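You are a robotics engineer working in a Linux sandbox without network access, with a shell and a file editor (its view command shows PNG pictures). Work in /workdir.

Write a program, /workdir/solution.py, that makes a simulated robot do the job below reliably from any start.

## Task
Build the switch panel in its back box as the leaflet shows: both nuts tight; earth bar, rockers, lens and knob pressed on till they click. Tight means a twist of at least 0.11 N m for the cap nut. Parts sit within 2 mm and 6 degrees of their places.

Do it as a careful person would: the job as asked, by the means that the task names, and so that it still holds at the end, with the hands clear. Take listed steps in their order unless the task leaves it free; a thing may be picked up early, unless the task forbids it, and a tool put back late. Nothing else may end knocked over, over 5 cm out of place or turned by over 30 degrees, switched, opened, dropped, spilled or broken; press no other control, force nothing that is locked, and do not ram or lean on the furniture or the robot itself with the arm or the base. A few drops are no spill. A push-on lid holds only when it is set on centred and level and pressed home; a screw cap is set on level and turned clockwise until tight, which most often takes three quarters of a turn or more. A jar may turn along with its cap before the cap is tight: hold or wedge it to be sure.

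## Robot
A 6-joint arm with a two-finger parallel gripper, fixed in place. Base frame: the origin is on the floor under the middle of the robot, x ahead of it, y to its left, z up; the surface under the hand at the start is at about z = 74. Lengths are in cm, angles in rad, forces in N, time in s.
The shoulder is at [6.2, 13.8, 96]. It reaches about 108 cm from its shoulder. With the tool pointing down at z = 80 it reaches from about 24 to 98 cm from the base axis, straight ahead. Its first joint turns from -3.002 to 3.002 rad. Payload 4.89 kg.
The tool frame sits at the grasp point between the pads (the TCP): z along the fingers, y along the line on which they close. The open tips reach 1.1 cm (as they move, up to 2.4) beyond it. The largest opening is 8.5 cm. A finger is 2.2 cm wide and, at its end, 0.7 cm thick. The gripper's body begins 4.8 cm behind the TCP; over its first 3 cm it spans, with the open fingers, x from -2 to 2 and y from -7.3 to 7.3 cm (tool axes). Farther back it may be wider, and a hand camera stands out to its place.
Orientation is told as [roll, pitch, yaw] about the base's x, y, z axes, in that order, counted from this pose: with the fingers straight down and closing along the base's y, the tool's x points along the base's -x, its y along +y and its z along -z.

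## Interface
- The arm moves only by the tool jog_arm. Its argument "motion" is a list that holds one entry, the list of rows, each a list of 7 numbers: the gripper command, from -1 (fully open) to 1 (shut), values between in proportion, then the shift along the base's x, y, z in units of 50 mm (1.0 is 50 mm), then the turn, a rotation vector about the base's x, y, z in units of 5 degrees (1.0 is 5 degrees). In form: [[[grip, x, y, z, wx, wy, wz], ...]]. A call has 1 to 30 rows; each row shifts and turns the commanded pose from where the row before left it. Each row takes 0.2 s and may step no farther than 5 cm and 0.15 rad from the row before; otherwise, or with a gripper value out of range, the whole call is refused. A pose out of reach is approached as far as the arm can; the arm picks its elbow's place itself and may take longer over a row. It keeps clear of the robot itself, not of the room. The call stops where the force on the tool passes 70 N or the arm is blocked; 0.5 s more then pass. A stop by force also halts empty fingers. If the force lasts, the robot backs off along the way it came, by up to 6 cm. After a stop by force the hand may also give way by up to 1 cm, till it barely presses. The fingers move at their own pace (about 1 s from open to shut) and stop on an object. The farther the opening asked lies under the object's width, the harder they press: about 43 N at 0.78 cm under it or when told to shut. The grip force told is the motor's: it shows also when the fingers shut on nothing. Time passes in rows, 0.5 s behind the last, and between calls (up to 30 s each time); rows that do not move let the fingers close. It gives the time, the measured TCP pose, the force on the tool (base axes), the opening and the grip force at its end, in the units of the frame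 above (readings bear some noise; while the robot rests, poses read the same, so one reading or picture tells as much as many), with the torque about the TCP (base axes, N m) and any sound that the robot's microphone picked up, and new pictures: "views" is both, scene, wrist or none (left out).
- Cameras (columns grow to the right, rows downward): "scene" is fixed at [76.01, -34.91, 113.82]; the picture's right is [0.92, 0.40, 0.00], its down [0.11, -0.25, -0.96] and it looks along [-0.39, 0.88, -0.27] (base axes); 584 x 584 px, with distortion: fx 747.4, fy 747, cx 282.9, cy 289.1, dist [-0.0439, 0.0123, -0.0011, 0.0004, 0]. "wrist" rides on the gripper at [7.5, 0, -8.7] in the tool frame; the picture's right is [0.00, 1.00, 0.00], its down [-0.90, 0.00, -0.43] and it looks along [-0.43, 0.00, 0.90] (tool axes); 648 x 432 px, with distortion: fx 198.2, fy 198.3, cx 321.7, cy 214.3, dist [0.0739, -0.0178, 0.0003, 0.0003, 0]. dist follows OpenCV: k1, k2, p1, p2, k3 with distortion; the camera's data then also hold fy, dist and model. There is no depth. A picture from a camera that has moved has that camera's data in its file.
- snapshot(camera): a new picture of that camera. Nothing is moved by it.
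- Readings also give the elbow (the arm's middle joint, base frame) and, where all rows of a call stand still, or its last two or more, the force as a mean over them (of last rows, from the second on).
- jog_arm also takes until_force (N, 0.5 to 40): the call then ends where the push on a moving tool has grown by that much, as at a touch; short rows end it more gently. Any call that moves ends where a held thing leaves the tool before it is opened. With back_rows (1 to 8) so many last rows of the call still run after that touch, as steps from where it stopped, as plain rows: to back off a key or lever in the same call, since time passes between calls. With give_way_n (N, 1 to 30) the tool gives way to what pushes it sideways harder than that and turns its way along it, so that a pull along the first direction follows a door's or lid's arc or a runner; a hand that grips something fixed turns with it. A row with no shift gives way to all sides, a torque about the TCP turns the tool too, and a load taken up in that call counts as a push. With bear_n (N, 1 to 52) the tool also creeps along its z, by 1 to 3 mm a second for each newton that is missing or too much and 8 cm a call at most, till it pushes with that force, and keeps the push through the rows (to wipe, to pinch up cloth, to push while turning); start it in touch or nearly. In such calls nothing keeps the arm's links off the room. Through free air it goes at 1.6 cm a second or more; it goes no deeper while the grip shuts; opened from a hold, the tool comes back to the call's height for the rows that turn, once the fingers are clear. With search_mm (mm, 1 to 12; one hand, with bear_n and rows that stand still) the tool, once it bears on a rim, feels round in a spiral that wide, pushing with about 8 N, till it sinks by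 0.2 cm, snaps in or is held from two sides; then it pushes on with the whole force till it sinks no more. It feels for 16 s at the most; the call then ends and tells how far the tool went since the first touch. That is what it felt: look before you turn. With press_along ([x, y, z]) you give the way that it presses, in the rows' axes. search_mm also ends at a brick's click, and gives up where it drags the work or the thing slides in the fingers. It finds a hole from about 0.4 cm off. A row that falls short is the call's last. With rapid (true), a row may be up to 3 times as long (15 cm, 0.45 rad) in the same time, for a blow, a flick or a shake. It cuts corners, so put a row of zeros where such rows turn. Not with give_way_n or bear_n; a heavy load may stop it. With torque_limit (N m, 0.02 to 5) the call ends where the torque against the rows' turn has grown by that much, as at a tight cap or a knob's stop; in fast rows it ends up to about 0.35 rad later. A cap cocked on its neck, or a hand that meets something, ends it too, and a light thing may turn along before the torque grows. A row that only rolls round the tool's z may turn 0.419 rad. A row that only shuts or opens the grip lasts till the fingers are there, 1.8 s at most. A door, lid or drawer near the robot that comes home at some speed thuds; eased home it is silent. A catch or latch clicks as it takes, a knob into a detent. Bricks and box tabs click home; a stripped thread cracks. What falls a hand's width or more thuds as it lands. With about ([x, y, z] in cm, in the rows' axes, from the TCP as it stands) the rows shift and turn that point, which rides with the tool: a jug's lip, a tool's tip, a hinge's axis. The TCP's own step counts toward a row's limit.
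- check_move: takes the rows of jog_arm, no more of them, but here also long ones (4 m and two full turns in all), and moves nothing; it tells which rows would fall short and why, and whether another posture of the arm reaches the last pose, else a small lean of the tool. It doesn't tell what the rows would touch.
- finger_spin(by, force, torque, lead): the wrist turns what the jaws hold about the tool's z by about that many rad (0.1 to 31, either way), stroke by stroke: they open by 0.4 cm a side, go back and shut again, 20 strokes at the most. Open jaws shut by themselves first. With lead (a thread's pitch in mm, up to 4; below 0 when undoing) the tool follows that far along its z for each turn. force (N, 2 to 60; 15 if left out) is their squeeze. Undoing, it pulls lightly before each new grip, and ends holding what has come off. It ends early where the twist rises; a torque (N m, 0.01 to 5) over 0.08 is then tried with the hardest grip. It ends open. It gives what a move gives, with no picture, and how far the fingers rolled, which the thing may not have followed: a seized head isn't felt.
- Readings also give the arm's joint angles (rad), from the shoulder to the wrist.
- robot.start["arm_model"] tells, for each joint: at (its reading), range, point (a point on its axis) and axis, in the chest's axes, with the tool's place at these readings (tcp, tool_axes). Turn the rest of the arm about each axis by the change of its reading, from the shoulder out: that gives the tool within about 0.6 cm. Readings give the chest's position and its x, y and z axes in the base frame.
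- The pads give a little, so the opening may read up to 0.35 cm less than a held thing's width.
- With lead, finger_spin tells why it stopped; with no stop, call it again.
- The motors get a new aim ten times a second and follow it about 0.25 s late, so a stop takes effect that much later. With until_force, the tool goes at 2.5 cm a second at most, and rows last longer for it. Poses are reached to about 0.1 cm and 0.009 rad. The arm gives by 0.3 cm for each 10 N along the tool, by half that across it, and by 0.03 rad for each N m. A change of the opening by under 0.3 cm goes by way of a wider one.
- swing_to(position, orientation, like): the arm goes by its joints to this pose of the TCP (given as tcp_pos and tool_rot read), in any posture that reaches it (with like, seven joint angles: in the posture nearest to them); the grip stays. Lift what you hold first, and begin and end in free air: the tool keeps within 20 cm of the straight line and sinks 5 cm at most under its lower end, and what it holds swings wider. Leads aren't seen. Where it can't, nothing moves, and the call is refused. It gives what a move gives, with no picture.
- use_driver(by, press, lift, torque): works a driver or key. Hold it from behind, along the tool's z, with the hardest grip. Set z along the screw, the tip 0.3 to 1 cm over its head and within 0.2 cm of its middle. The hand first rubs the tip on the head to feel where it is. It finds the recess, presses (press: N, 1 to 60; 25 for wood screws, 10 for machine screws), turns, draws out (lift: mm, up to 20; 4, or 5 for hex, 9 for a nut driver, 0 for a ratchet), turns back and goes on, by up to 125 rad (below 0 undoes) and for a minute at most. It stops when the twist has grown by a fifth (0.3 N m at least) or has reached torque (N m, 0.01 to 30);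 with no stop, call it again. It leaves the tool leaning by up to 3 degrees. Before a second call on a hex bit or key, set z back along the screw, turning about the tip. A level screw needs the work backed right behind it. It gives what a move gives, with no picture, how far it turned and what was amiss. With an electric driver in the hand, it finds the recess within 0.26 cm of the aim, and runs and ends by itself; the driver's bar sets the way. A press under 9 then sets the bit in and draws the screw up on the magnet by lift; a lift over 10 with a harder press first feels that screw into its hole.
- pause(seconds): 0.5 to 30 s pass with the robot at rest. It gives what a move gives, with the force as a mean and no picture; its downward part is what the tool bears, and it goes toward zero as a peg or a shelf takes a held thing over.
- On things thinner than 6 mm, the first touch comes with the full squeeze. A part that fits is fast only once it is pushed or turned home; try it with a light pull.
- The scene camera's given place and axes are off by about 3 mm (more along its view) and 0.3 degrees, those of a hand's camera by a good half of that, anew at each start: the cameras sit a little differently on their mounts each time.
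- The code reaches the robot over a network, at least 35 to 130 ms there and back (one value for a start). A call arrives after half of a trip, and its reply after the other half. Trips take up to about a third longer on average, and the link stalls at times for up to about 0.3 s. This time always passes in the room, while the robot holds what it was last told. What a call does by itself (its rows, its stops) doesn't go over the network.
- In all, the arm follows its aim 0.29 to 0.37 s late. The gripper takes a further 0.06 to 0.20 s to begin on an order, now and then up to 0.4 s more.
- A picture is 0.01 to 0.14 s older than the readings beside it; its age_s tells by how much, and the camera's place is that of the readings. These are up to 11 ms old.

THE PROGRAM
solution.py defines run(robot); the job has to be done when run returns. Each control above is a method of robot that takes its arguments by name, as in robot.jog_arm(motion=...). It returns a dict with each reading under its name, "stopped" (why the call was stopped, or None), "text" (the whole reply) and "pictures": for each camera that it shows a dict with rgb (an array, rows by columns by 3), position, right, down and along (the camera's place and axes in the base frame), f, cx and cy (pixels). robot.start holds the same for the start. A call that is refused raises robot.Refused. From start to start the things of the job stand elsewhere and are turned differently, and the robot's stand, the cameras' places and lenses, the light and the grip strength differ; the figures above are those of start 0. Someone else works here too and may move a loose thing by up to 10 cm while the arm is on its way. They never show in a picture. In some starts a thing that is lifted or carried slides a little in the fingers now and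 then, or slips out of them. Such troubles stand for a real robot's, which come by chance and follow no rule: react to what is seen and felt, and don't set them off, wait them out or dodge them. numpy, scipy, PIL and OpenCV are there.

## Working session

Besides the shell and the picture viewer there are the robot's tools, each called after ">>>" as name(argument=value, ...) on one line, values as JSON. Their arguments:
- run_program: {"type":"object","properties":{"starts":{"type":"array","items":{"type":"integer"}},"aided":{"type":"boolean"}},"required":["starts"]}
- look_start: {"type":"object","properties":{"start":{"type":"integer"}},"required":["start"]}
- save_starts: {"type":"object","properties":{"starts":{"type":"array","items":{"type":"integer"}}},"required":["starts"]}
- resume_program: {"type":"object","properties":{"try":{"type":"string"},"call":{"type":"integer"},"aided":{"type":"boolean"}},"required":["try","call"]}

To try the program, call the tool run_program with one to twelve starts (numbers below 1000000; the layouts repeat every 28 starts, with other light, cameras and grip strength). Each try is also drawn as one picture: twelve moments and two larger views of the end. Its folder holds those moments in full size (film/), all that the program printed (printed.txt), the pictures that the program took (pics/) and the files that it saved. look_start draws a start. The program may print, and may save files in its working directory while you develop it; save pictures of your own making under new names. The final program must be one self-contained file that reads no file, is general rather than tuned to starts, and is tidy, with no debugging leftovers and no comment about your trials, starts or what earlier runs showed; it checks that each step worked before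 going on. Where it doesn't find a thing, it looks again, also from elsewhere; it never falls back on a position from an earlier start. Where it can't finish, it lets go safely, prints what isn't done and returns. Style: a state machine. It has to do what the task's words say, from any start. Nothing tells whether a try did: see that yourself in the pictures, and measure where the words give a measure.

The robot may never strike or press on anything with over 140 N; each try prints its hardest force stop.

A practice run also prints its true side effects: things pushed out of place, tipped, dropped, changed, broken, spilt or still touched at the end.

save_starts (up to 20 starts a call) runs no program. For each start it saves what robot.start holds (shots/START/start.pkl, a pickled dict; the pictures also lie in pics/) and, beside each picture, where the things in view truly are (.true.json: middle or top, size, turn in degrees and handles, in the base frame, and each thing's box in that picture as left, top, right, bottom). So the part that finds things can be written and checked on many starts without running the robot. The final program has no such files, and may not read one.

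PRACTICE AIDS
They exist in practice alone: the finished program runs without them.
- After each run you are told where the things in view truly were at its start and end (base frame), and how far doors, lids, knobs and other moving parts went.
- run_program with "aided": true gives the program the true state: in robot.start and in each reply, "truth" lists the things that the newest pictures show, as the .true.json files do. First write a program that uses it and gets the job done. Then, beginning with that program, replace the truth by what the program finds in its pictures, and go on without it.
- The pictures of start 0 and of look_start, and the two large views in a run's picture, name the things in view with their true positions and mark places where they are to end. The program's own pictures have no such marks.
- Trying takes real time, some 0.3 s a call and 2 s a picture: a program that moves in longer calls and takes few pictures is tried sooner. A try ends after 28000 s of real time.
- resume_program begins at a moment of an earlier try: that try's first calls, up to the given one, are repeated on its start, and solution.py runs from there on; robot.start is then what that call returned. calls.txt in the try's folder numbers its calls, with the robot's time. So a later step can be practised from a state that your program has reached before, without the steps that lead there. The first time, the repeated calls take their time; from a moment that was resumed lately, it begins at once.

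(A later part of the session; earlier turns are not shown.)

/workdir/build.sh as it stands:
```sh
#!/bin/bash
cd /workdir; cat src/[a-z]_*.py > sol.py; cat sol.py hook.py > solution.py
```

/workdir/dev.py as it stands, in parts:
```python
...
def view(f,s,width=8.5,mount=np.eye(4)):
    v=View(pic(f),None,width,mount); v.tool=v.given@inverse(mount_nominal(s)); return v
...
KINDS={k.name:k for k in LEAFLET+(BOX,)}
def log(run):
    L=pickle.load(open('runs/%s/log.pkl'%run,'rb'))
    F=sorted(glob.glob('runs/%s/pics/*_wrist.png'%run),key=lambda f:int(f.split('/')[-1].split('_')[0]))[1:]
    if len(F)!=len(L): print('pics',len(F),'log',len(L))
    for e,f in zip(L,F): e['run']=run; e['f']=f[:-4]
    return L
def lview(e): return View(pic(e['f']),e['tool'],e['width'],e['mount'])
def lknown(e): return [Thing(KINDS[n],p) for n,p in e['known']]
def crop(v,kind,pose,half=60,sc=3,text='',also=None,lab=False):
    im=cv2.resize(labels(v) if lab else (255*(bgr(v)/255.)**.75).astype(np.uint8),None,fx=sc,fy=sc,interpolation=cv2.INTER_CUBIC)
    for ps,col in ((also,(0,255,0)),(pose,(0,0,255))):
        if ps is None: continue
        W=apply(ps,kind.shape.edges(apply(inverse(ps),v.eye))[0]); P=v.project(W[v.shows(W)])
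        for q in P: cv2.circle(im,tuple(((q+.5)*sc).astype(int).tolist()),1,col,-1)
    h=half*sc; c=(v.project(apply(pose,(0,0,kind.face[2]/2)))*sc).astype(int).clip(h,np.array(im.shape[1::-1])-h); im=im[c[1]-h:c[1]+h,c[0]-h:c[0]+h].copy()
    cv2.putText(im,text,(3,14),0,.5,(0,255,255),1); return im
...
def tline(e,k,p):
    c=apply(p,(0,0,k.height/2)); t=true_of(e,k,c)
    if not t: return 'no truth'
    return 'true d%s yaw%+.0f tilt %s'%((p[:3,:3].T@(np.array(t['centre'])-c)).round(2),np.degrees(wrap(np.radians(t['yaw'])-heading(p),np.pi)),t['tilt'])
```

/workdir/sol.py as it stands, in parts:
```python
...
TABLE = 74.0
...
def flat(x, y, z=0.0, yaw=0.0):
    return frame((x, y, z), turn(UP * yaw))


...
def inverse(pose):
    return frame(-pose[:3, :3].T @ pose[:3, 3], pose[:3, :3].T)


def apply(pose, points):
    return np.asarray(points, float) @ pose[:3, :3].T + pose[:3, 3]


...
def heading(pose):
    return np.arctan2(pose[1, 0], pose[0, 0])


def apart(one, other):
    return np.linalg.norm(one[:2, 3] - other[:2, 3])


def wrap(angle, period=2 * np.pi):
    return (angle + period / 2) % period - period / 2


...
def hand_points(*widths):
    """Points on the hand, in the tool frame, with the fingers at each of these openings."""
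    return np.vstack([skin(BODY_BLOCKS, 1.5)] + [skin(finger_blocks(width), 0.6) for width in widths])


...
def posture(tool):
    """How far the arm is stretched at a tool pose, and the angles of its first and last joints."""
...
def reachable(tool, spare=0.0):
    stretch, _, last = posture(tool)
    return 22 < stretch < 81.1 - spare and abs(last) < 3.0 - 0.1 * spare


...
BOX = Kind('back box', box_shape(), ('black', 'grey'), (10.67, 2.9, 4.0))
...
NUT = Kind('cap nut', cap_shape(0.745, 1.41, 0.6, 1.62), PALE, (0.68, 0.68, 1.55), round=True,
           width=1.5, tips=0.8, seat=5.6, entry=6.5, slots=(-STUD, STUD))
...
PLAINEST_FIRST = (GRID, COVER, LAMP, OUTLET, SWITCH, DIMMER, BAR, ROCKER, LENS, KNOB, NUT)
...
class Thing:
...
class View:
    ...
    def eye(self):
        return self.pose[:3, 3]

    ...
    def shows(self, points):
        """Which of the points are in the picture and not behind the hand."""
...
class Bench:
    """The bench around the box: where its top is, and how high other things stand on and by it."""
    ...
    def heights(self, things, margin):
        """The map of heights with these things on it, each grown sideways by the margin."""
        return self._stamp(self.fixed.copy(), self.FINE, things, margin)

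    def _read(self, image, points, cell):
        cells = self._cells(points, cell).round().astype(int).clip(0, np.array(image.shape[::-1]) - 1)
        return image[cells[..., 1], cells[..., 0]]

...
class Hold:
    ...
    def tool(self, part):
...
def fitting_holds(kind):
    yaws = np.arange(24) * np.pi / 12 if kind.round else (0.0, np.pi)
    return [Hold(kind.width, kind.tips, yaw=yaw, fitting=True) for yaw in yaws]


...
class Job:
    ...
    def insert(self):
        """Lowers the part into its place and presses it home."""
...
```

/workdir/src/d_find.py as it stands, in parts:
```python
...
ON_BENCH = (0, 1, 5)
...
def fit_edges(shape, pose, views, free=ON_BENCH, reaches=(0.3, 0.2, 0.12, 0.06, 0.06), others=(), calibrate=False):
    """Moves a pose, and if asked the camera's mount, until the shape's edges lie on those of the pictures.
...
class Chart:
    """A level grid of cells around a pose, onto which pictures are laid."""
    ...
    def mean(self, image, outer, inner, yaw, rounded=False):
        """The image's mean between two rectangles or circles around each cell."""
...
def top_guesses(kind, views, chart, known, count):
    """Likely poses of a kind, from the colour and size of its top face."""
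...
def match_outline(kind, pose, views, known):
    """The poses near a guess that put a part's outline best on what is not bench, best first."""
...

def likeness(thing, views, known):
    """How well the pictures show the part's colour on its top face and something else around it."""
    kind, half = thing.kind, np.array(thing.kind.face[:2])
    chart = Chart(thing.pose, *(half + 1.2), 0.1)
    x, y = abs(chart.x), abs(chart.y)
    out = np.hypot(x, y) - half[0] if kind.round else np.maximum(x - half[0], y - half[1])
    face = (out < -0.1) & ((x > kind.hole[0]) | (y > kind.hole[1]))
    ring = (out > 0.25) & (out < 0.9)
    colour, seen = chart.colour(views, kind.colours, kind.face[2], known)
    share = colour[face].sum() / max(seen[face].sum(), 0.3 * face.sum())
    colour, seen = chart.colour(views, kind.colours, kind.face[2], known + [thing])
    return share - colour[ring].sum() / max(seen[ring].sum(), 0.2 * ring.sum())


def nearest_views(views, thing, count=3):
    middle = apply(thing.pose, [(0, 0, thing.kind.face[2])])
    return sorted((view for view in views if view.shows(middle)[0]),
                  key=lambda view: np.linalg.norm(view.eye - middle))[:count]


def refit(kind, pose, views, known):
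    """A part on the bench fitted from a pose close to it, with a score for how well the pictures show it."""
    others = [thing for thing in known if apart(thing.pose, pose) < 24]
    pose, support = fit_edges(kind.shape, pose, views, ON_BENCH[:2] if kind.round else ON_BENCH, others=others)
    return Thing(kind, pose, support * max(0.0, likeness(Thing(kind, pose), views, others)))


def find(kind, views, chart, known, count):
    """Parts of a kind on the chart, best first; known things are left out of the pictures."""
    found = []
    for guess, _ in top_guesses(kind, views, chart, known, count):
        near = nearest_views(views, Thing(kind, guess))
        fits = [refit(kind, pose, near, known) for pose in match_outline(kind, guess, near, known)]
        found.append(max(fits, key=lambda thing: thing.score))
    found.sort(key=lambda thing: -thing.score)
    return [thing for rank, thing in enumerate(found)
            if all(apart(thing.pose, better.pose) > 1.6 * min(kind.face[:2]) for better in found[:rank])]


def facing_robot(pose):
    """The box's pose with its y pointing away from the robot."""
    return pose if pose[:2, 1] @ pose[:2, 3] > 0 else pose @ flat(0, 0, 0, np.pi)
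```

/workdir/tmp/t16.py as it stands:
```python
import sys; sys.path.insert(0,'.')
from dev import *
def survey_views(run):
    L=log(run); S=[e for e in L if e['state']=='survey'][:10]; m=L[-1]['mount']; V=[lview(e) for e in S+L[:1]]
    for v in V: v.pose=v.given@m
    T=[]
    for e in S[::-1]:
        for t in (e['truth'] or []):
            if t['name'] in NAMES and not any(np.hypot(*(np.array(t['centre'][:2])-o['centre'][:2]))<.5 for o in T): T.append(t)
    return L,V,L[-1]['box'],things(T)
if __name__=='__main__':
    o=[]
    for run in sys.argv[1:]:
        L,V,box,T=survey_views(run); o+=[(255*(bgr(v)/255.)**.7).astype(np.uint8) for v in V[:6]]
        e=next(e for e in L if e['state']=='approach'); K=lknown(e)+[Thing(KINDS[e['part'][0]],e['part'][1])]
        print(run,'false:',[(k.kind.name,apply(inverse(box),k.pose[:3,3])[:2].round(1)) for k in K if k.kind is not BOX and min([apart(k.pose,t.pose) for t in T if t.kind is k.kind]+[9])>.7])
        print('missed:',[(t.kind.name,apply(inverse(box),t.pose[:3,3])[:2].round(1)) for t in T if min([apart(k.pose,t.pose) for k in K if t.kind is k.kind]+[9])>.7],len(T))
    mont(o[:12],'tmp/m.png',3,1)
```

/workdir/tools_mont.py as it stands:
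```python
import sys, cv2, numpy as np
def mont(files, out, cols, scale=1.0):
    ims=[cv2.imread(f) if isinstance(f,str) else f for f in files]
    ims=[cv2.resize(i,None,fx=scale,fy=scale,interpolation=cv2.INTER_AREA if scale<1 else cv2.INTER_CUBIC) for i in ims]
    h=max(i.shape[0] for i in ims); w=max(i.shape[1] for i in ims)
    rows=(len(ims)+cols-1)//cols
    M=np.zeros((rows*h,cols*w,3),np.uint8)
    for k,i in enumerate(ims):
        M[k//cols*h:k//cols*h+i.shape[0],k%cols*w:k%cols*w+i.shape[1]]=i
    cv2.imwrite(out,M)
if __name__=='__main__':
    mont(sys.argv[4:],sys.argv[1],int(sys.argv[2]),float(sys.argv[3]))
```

View /workdir/tmp/m.png

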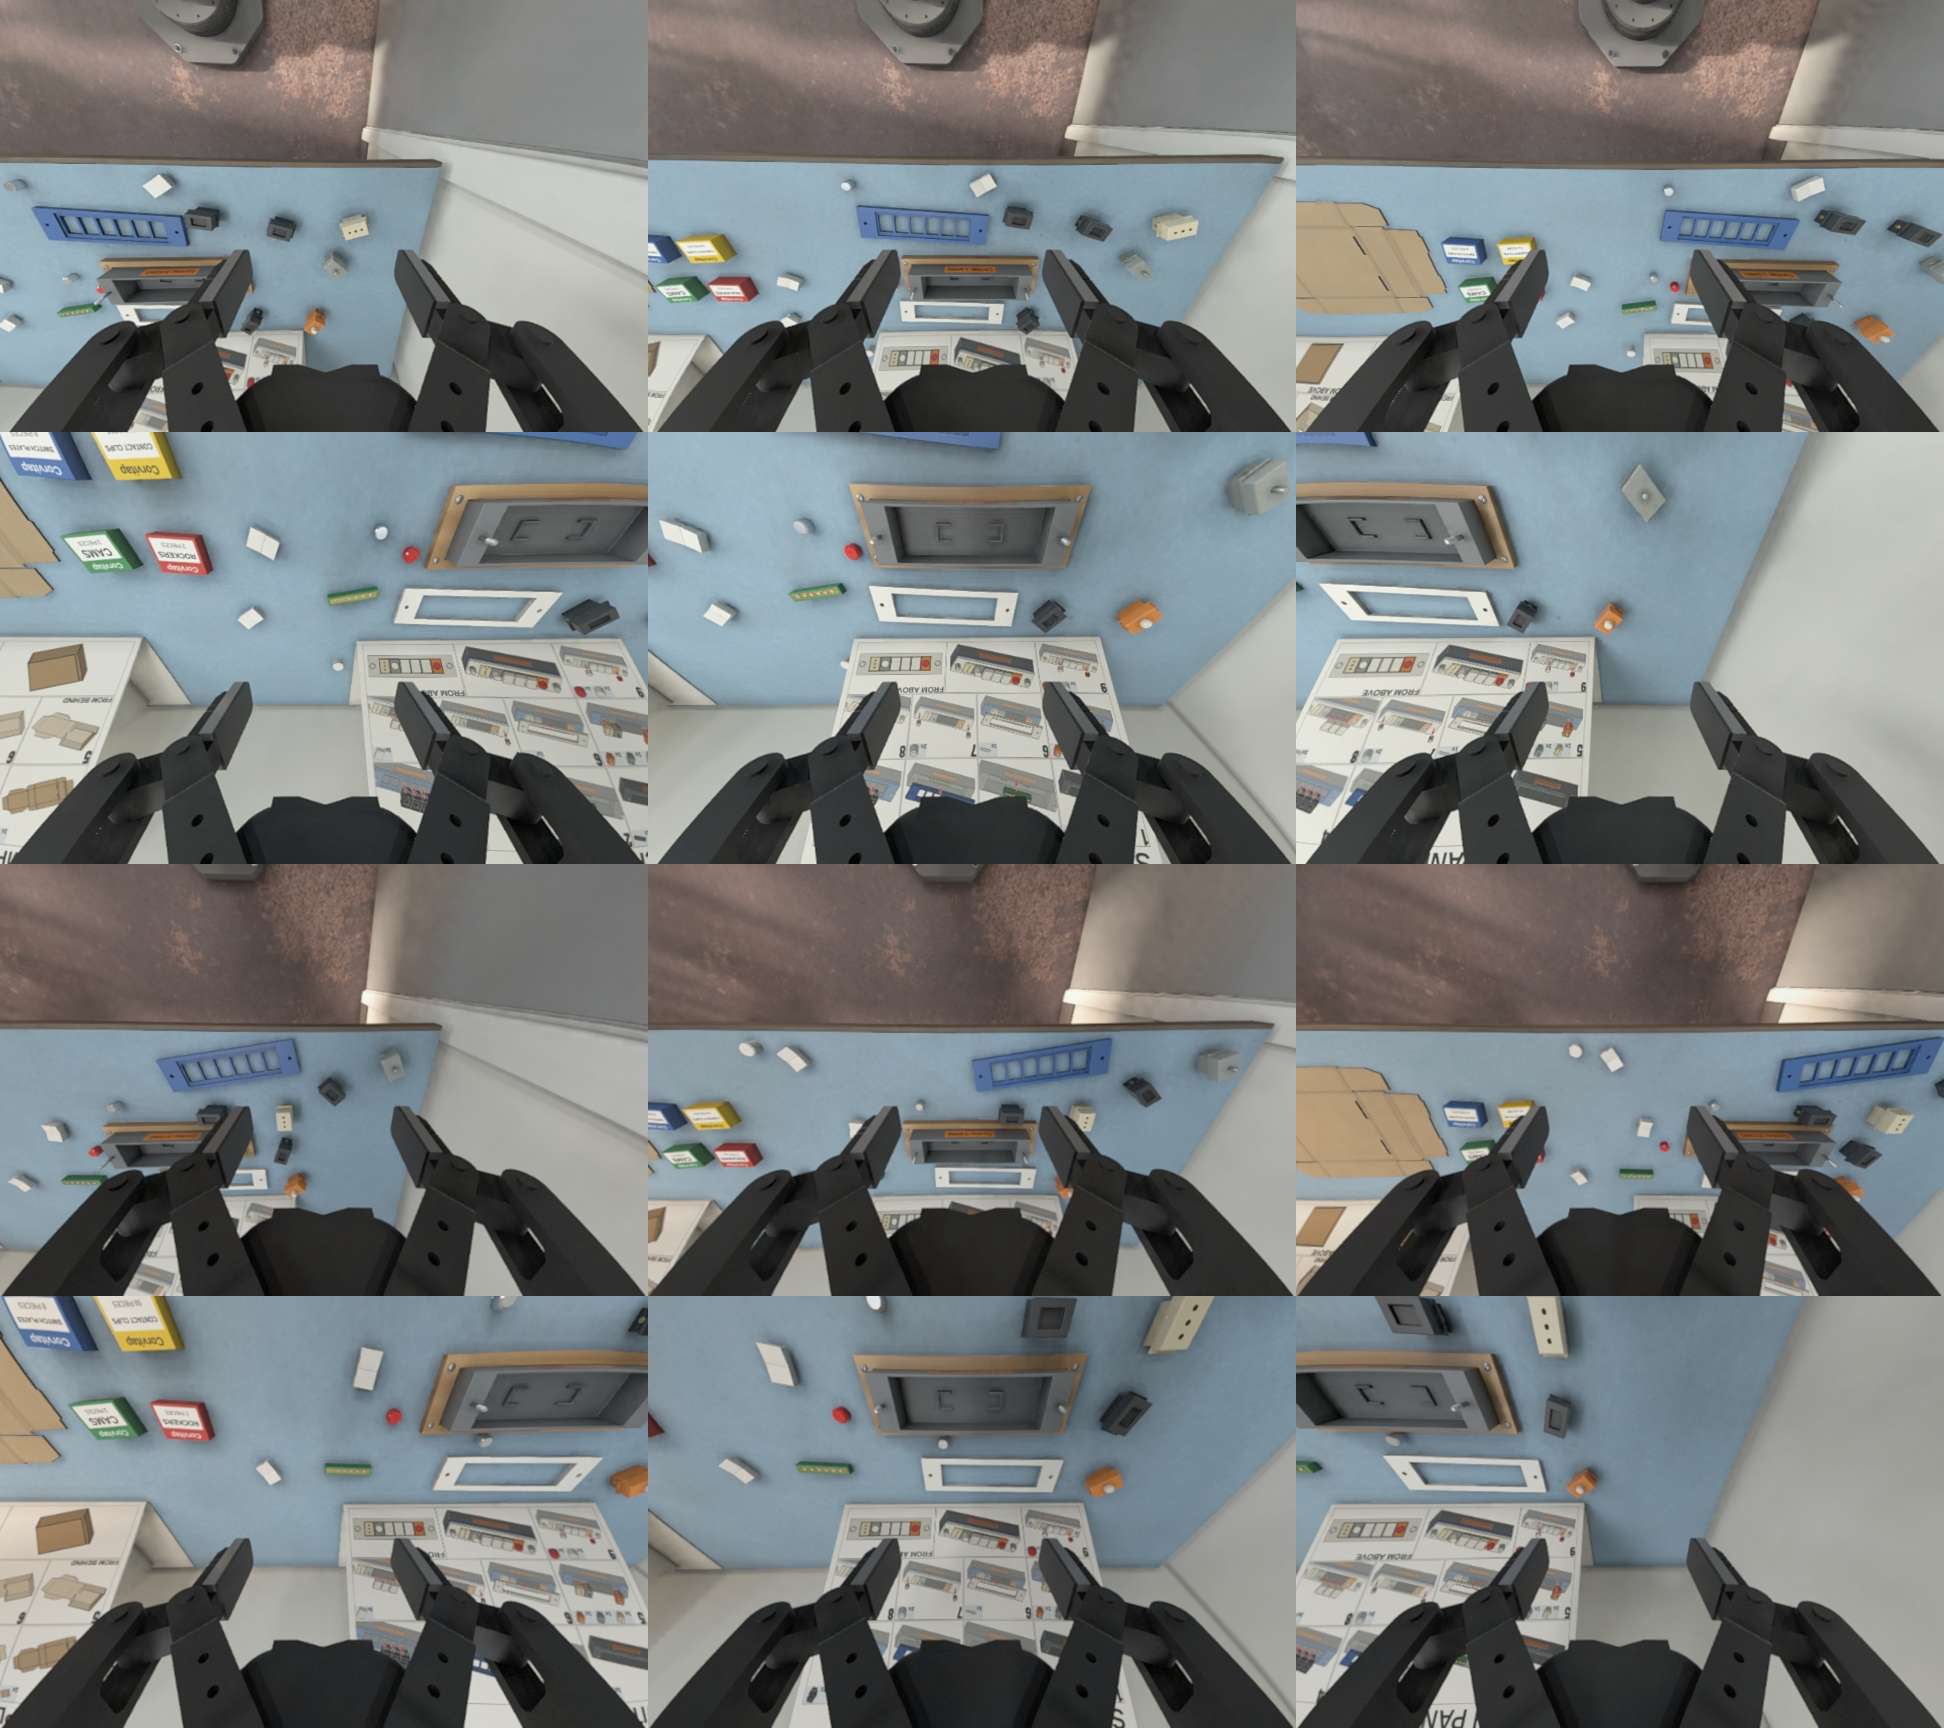

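```bash
cd /workdir; python3 - <<'EOF'
p='src/d_find.py'; s=open(p).read()
old=s[s.index("def likeness("):s.index("def facing_robot(")]
new='''def likeness(thing, views, known):
    """How well the pictures show the part's colour on its top face, and the bench round about it."""
    kind, half = thing.kind, np.array(thing.kind.face[:2])
    chart = Chart(thing.pose, *(half + 1.8), 0.1)
    x, y = abs(chart.x), abs(chart.y)
    out = np.hypot(x, y) - half[0] if kind.round else np.maximum(x - half[0], y - half[1])

    def share(cells, names, z, hidden):
        colour, seen = chart.colour(views, names, z, hidden)
        return colour[cells].sum() / max(seen[cells].sum(), 0.2 * cells.sum())

    face = share((out < -0.1) & ((x > kind.hole[0]) | (y > kind.hole[1])), kind.colours, kind.face[2], known)
    spill = share((out > 0.25) & (out < 0.9), kind.colours, kind.face[2], known + [thing])
    bench = share((out > 0.4) & (out < 1.8), ('bench',), 0.0, known + [thing])
    return max(0.0, face - spill) * np.clip((bench - 0.25) / 0.4, 0, 1)


def best_views(views, thing, count=3):
    """The nearest and steepest of the views that show a thing."""
    middle = apply(thing.pose, [(0, 0, thing.kind.face[2])])
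    return sorted((view for view in views if view.shows(middle)[0]),
                  key=lambda view: np.sum((view.eye - middle) ** 2) / (view.eye[2] - TABLE))[:count]


def refit(kind, pose, views, known):
    """A part on the bench fitted from a pose close to it, with a score for how well the pictures show it."""
    others = [thing for thing in known if apart(thing.pose, pose) < 24]
    pose, support = fit_edges(kind.shape, pose, views, ON_BENCH[:2] if kind.round else ON_BENCH, others=others)
    return Thing(kind, pose, support * likeness(Thing(kind, pose), views, others))


def find(kind, views, chart, known, count):
    """Parts of a kind on the chart, best first; known things are left out of the pictures."""
    found = []
    for guess, _ in top_guesses(kind, views, chart, known, count):
        near = best_views(views, Thing(kind, guess))
        fits = [refit(kind, pose, near, known) for pose in match_outline(kind, guess, near, known)]
        found.append(max(fits, key=lambda thing: thing.score))
    found.sort(key=lambda thing: -thing.score)
    return [thing for rank, thing in enumerate(found)
            if all(apart(thing.pose, better.pose) > 1.6 * min(kind.face[:2]) for better in found[:rank])]


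'''
s=s.replace(old,new); open(p,'w').write(s)
EOF
./build.sh; cat > tmp/t17.py <<'EOF'
import sys; sys.path.insert(0,'.'); sys.path.insert(0,'tmp')
from t16 import *
for run in sys.argv[1:]:
    L,V,p,T=survey_views(run); V=V[:6]+V[-1:]; t0=time.time()
    known=[Thing(BOX,p)]; b=Bench(p,V[-1:],known); chart=Chart(p@flat(np.mean(b.ends),b.front+25),np.ptp(b.ends)/2,26); line='%s: '%run[-2:]
    for kind in PLAINEST_FIRST:
        n=len(kind.slots); f=find(kind,V,chart,known,n+3); known+=[t for t in f[:n] if t.score>.3]; line+=kind.name[:4]+' '
        for k,t in enumerate(f[:n+1]):
            g=min((x for x in T if x.kind is kind),key=lambda x:apart(x.pose,t.pose)); d=apart(g.pose,t.pose); a=0 if kind.round else abs(np.degrees(wrap(heading(g.pose)-heading(t.pose),np.pi)))
            if k<n: line+='%.2f%s '%(t.score,'' if d<.35 and a<4 else ' !!(%.1f,%.0f)'%(d,a))
            else: line+='[%.2f] '%t.score
    print(line,'%.0fs'%(time.time()-t0),b.ends,b.front,flush=True)
EOF
(python3 tmp/t17.py 011_start32 011_start34 > tmp/o1 2>&1 &  python3 tmp/t17.py 011_start46 011_start51 > tmp/o2 2>&1; wait); cat tmp/o1 tmp/o2
cat > tmp/t18.py <<'EOF'
import sys; sys.path.insert(0,'.'); sys.path.insert(0,'tmp')
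from t16 import *
L,V,p,T=survey_views('011_start51'); e=L[-1]; K=lknown(e)
K=lknown([x for x in L if x['state']=='approach'][-1])
nut=[k for k in K if k.kind is NUT and k.pose[2,3]<75][0]; print(apply(inverse(p),nut.pose[:3,3])); O=[k for k in K if k is not nut]
b=Bench(p,V[:6],T+[Thing(BOX,p)])
for m in (.2,.05):
  H=b.heights(O,m)
  for h in fitting_holds(NUT)[:24:2]:
    t=h.tool(nut.pose); P=hand_points(1.5,2.3); W=apply(t,P); ov=b._read(H,W,b.FINE)+TABLE-W[:,2]
    print(m,round(np.degrees(wrap(h.yaw+heading(nut.pose)-heading(p)))),reachable(t),np.round(posture(t),2),ov.max().round(2),P[ov.argmax()].round(1))
EOF
python3 tmp/t18.py
```

```text
32: grid 0.91 [0.30] cove 0.98 [0.10] lamp 0.66 [0.09] outl 0.70 [0.00] swit 0.84 0.84 0.81 [0.14] dimm 0.72 [0.02] eart 0.65 [0.22] rock 0.84 0.84 0.81 [0.18] lens 0.76 [0.09] knob 0.09 !!(42.8,0) [0.04] cap  0.71 0.62 [0.06]  60s [-43.6  63.6] -20.400000000000084
34: grid 0.84 [0.28] cove 0.96 [0.12] lamp 0.65 [0.08] outl 0.76 [0.00] swit 0.81 0.75 0.71 [0.15] dimm 0.71 [0.05] eart 0.56 [0.19] rock 0.90 0.87 0.74 [0.19] lens 0.74 [0.09] knob 0.72 [0.28] cap  0.69 0.66 [0.00]  61s [-43.6  63.6] -20.400000000000084
46: grid 0.79 [0.26] cove 0.91 [0.11] lamp 0.61 [0.12] outl 0.77 [0.00] swit 0.85 0.78 0.73 [0.14] dimm 0.64 [0.11] eart 0.60 [0.21] rock 0.81 0.79 0.76 [0.24] lens 0.73 [0.05] knob 0.67 [0.23] cap  0.67 0.61 [0.07]  60s [-43.6  63.6] -20.400000000000084
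51: grid 0.75 [0.25] cove 0.97 [0.10] lamp 0.58 [0.08] outl 0.62 [0.00] swit 0.75 0.73 0.72 [0.13] dimm 0.71 [0.03] eart 0.66 [0.20] rock 0.81 0.79 0.72 [0.21] lens 0.77 [0.06] knob 0.74 [0.08] cap  0.69 0.63 [0.16]  63s [-44.   63.6] -20.400000000000084
[3.79285887 5.23541157 0.        ]
0.2 0 True [73.98  0.73  1.51] 4.3 [-1.1 -2.2  1.9]
0.2 30 True [73.98  0.73  0.99] 4.77 [ 1.1 -1.9  2.4]
0.2 60 True [73.98  0.73  0.47] 4.27 [ 1.1 -2.6  1.9]
0.2 90 True [73.98  0.73 -0.06] 0.0 [ 1.1 -1.5  2.4]
0.2 120 True [73.98  0.73 -0.58] 4.27 [1.1 2.6 1.9]
0.2 150 True [73.98  0.73 -1.1 ] 4.77 [1.1 1.9 2.4]
0.2 -180 True [73.98  0.73 -1.63] 4.3 [-1.1  2.2  1.9]
0.2 -150 True [73.98  0.73 -2.15] 4.77 [-1.1  1.9  2.4]
0.2 -120 True [73.98  0.73 -2.68] 4.27 [-1.1  2.6  1.9]
0.2 -90 False [73.98  0.73  3.08] 0.0 [-1.1 -1.5  2.4]
0.2 -60 True [73.98  0.73  2.56] 4.27 [-1.1 -2.6  1.9]
0.2 -30 True [73.98  0.73  2.04] 4.77 [-1.1 -1.9  2.4]
0.05 0 True [73.98  0.73  1.51] 4.27 [-1.1 -2.6  1.9]
0.05 30 True [73.98  0.73  0.99] 4.3 [ 1.1 -2.2  1.9]
0.05 60 True [73.98  0.73  0.47] 2.67 [ 1.1 -2.6  1.9]
0.05 90 True [73.98  0.73 -0.06] 0.0 [ 1.1 -1.5  2.4]
0.05 120 True [73.98  0.73 -0.58] 2.67 [1.1 2.6 1.9]
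0.05 150 True [73.98  0.73 -1.1 ] 4.3 [1.1 2.2 1.9]
0.05 -180 True [73.98  0.73 -1.63] 4.27 [-1.1  2.6  1.9]
0.05 -150 True [73.98  0.73 -2.15] 4.3 [-1.1  2.2  1.9]
0.05 -120 True [73.98  0.73 -2.68] 2.67 [-1.1  2.6  1.9]
0.05 -90 False [73.98  0.73  3.08] 0.0 [-1.1 -1.5  2.4]
0.05 -60 True [73.98  0.73  2.56] 2.67 [-1.1 -2.6  1.9]
0.05 -30 True [73.98  0.73  2.04] 4.3 [-1.1 -2.2  1.9]
```

```bash
cd /workdir; cat > tmp/show.py <<'EOF'
import sys; sys.path.insert(0,'.')
from dev import *
L=log(sys.argv[1]); o=[]; a,b=int(sys.argv[2]),int(sys.argv[3]); half=int(sys.argv[4]) if len(sys.argv)>4 else 110
for e in L:
    if a<=e['n']<=b and e['part'] and e['state']!='survey':
        v=lview(e); k=KINDS[e['part'][0]]; p=e['part'][1] if e['held'] is None else v.tool@e['held']
        if e['state'] in('release','check'): p=e['box']@flat(e['slot'],0,k.seat)
        B=inverse(e['box'])@e['tool']
        print(e['n'],e['state'],k.name,tline(e,k,p),'w%.2f'%e['width'],'tool',B[:3,3].round(1),'x',B[:3,0].round(2))
        o+=[crop(v,k,p,half,max(1,170//half),'%d'%e['n'])]
mont(o[:18],'tmp/m.png',6 if half<150 else 4,1)
EOF
python3 tmp/show.py 011_start32 312 375 200; sed -n 336,349p runs/011_start32/calls.txt | tr '\n' ';'
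```

```text
312 release rocker true d[0.12 0.11 0.07] yaw-0 tilt 0 w4.33 tool [ 1.5  0.1 11.6] x [ 1.   -0.   -0.01]
315 approach knob true d[-0.01  0.06 -0.06] yaw-84 tilt 0 w2.78 tool [23.3 21.9  6. ] x [-0.93 -0.25  0.26]
320 grasp knob true d[ 0.05  0.04 -0.06] yaw-84 tilt 0 w2.78 tool [23.3 22.2  3. ] x [-0.93 -0.25  0.26]
324 approach knob true d[ 0.05  0.04 -0.06] yaw-84 tilt 0 w2.78 tool [23.5 22.2  6.2] x [-0.93 -0.25  0.26]
329 grasp knob true d[ 0.02  0.08 -0.06] yaw-84 tilt 0 w2.78 tool [23.3 22.   2.8] x [-0.93 -0.25  0.26]
331 gripped knob true d[-0.02 -0.03  0.04] yaw-84 tilt 0 w1.99 tool [23.3 22.   2.8] x [-0.93 -0.25  0.26]
338 approach knob true d[ 0.03 -0.02 -0.06] yaw-84 tilt 0 w3.53 tool [25.7 22.   6. ] x [ 0. -1.  0.]
345 approach knob true d[-0.04  0.05 -0.06] yaw-84 tilt 0 w3.53 tool [25.7 21.6  6. ] x [ 0. -1.  0.]
364 approach knob true d[-0.05 -0.01 -0.06] yaw+6 tilt 0 w3.64 tool [26.  21.9  6.1] x [-0.26 -0.97  0.  ]
370 grasp knob true d[ 0.02  0.04 -0.06] yaw+6 tilt 0 w3.64 tool [25.7 21.8  2.8] x [-0.26 -0.97  0.  ]
372 gripped knob true d[-0.01 -0.04  0.04] yaw+6 tilt 0 w1.94 tool [25.7 21.8  2.9] x [-0.26 -0.97  0.  ]
374 carry knob true d[ 0.02  0.04 -0.04] yaw+6 tilt 0 w1.94 tool [ 4.  -0.  10.8] x [1. 0. 0.]
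336 1025.9 s jog_arm;337 1028.2 s jog_arm;338 1028.3 s snapshot;339 1029.9 s jog_arm;340 1031.4 s jog_arm;341 1032.9 s jog_arm;342 1035.0 s jog_arm;343 1036.8 s jog_arm;344 1042.1 s jog_arm;345 1042.2 s snapshot;346 1043.8 s jog_arm;347 1046.2 s jog_arm;348 1047.8 s jog_arm;349 1054.6 s jog_arm;
```

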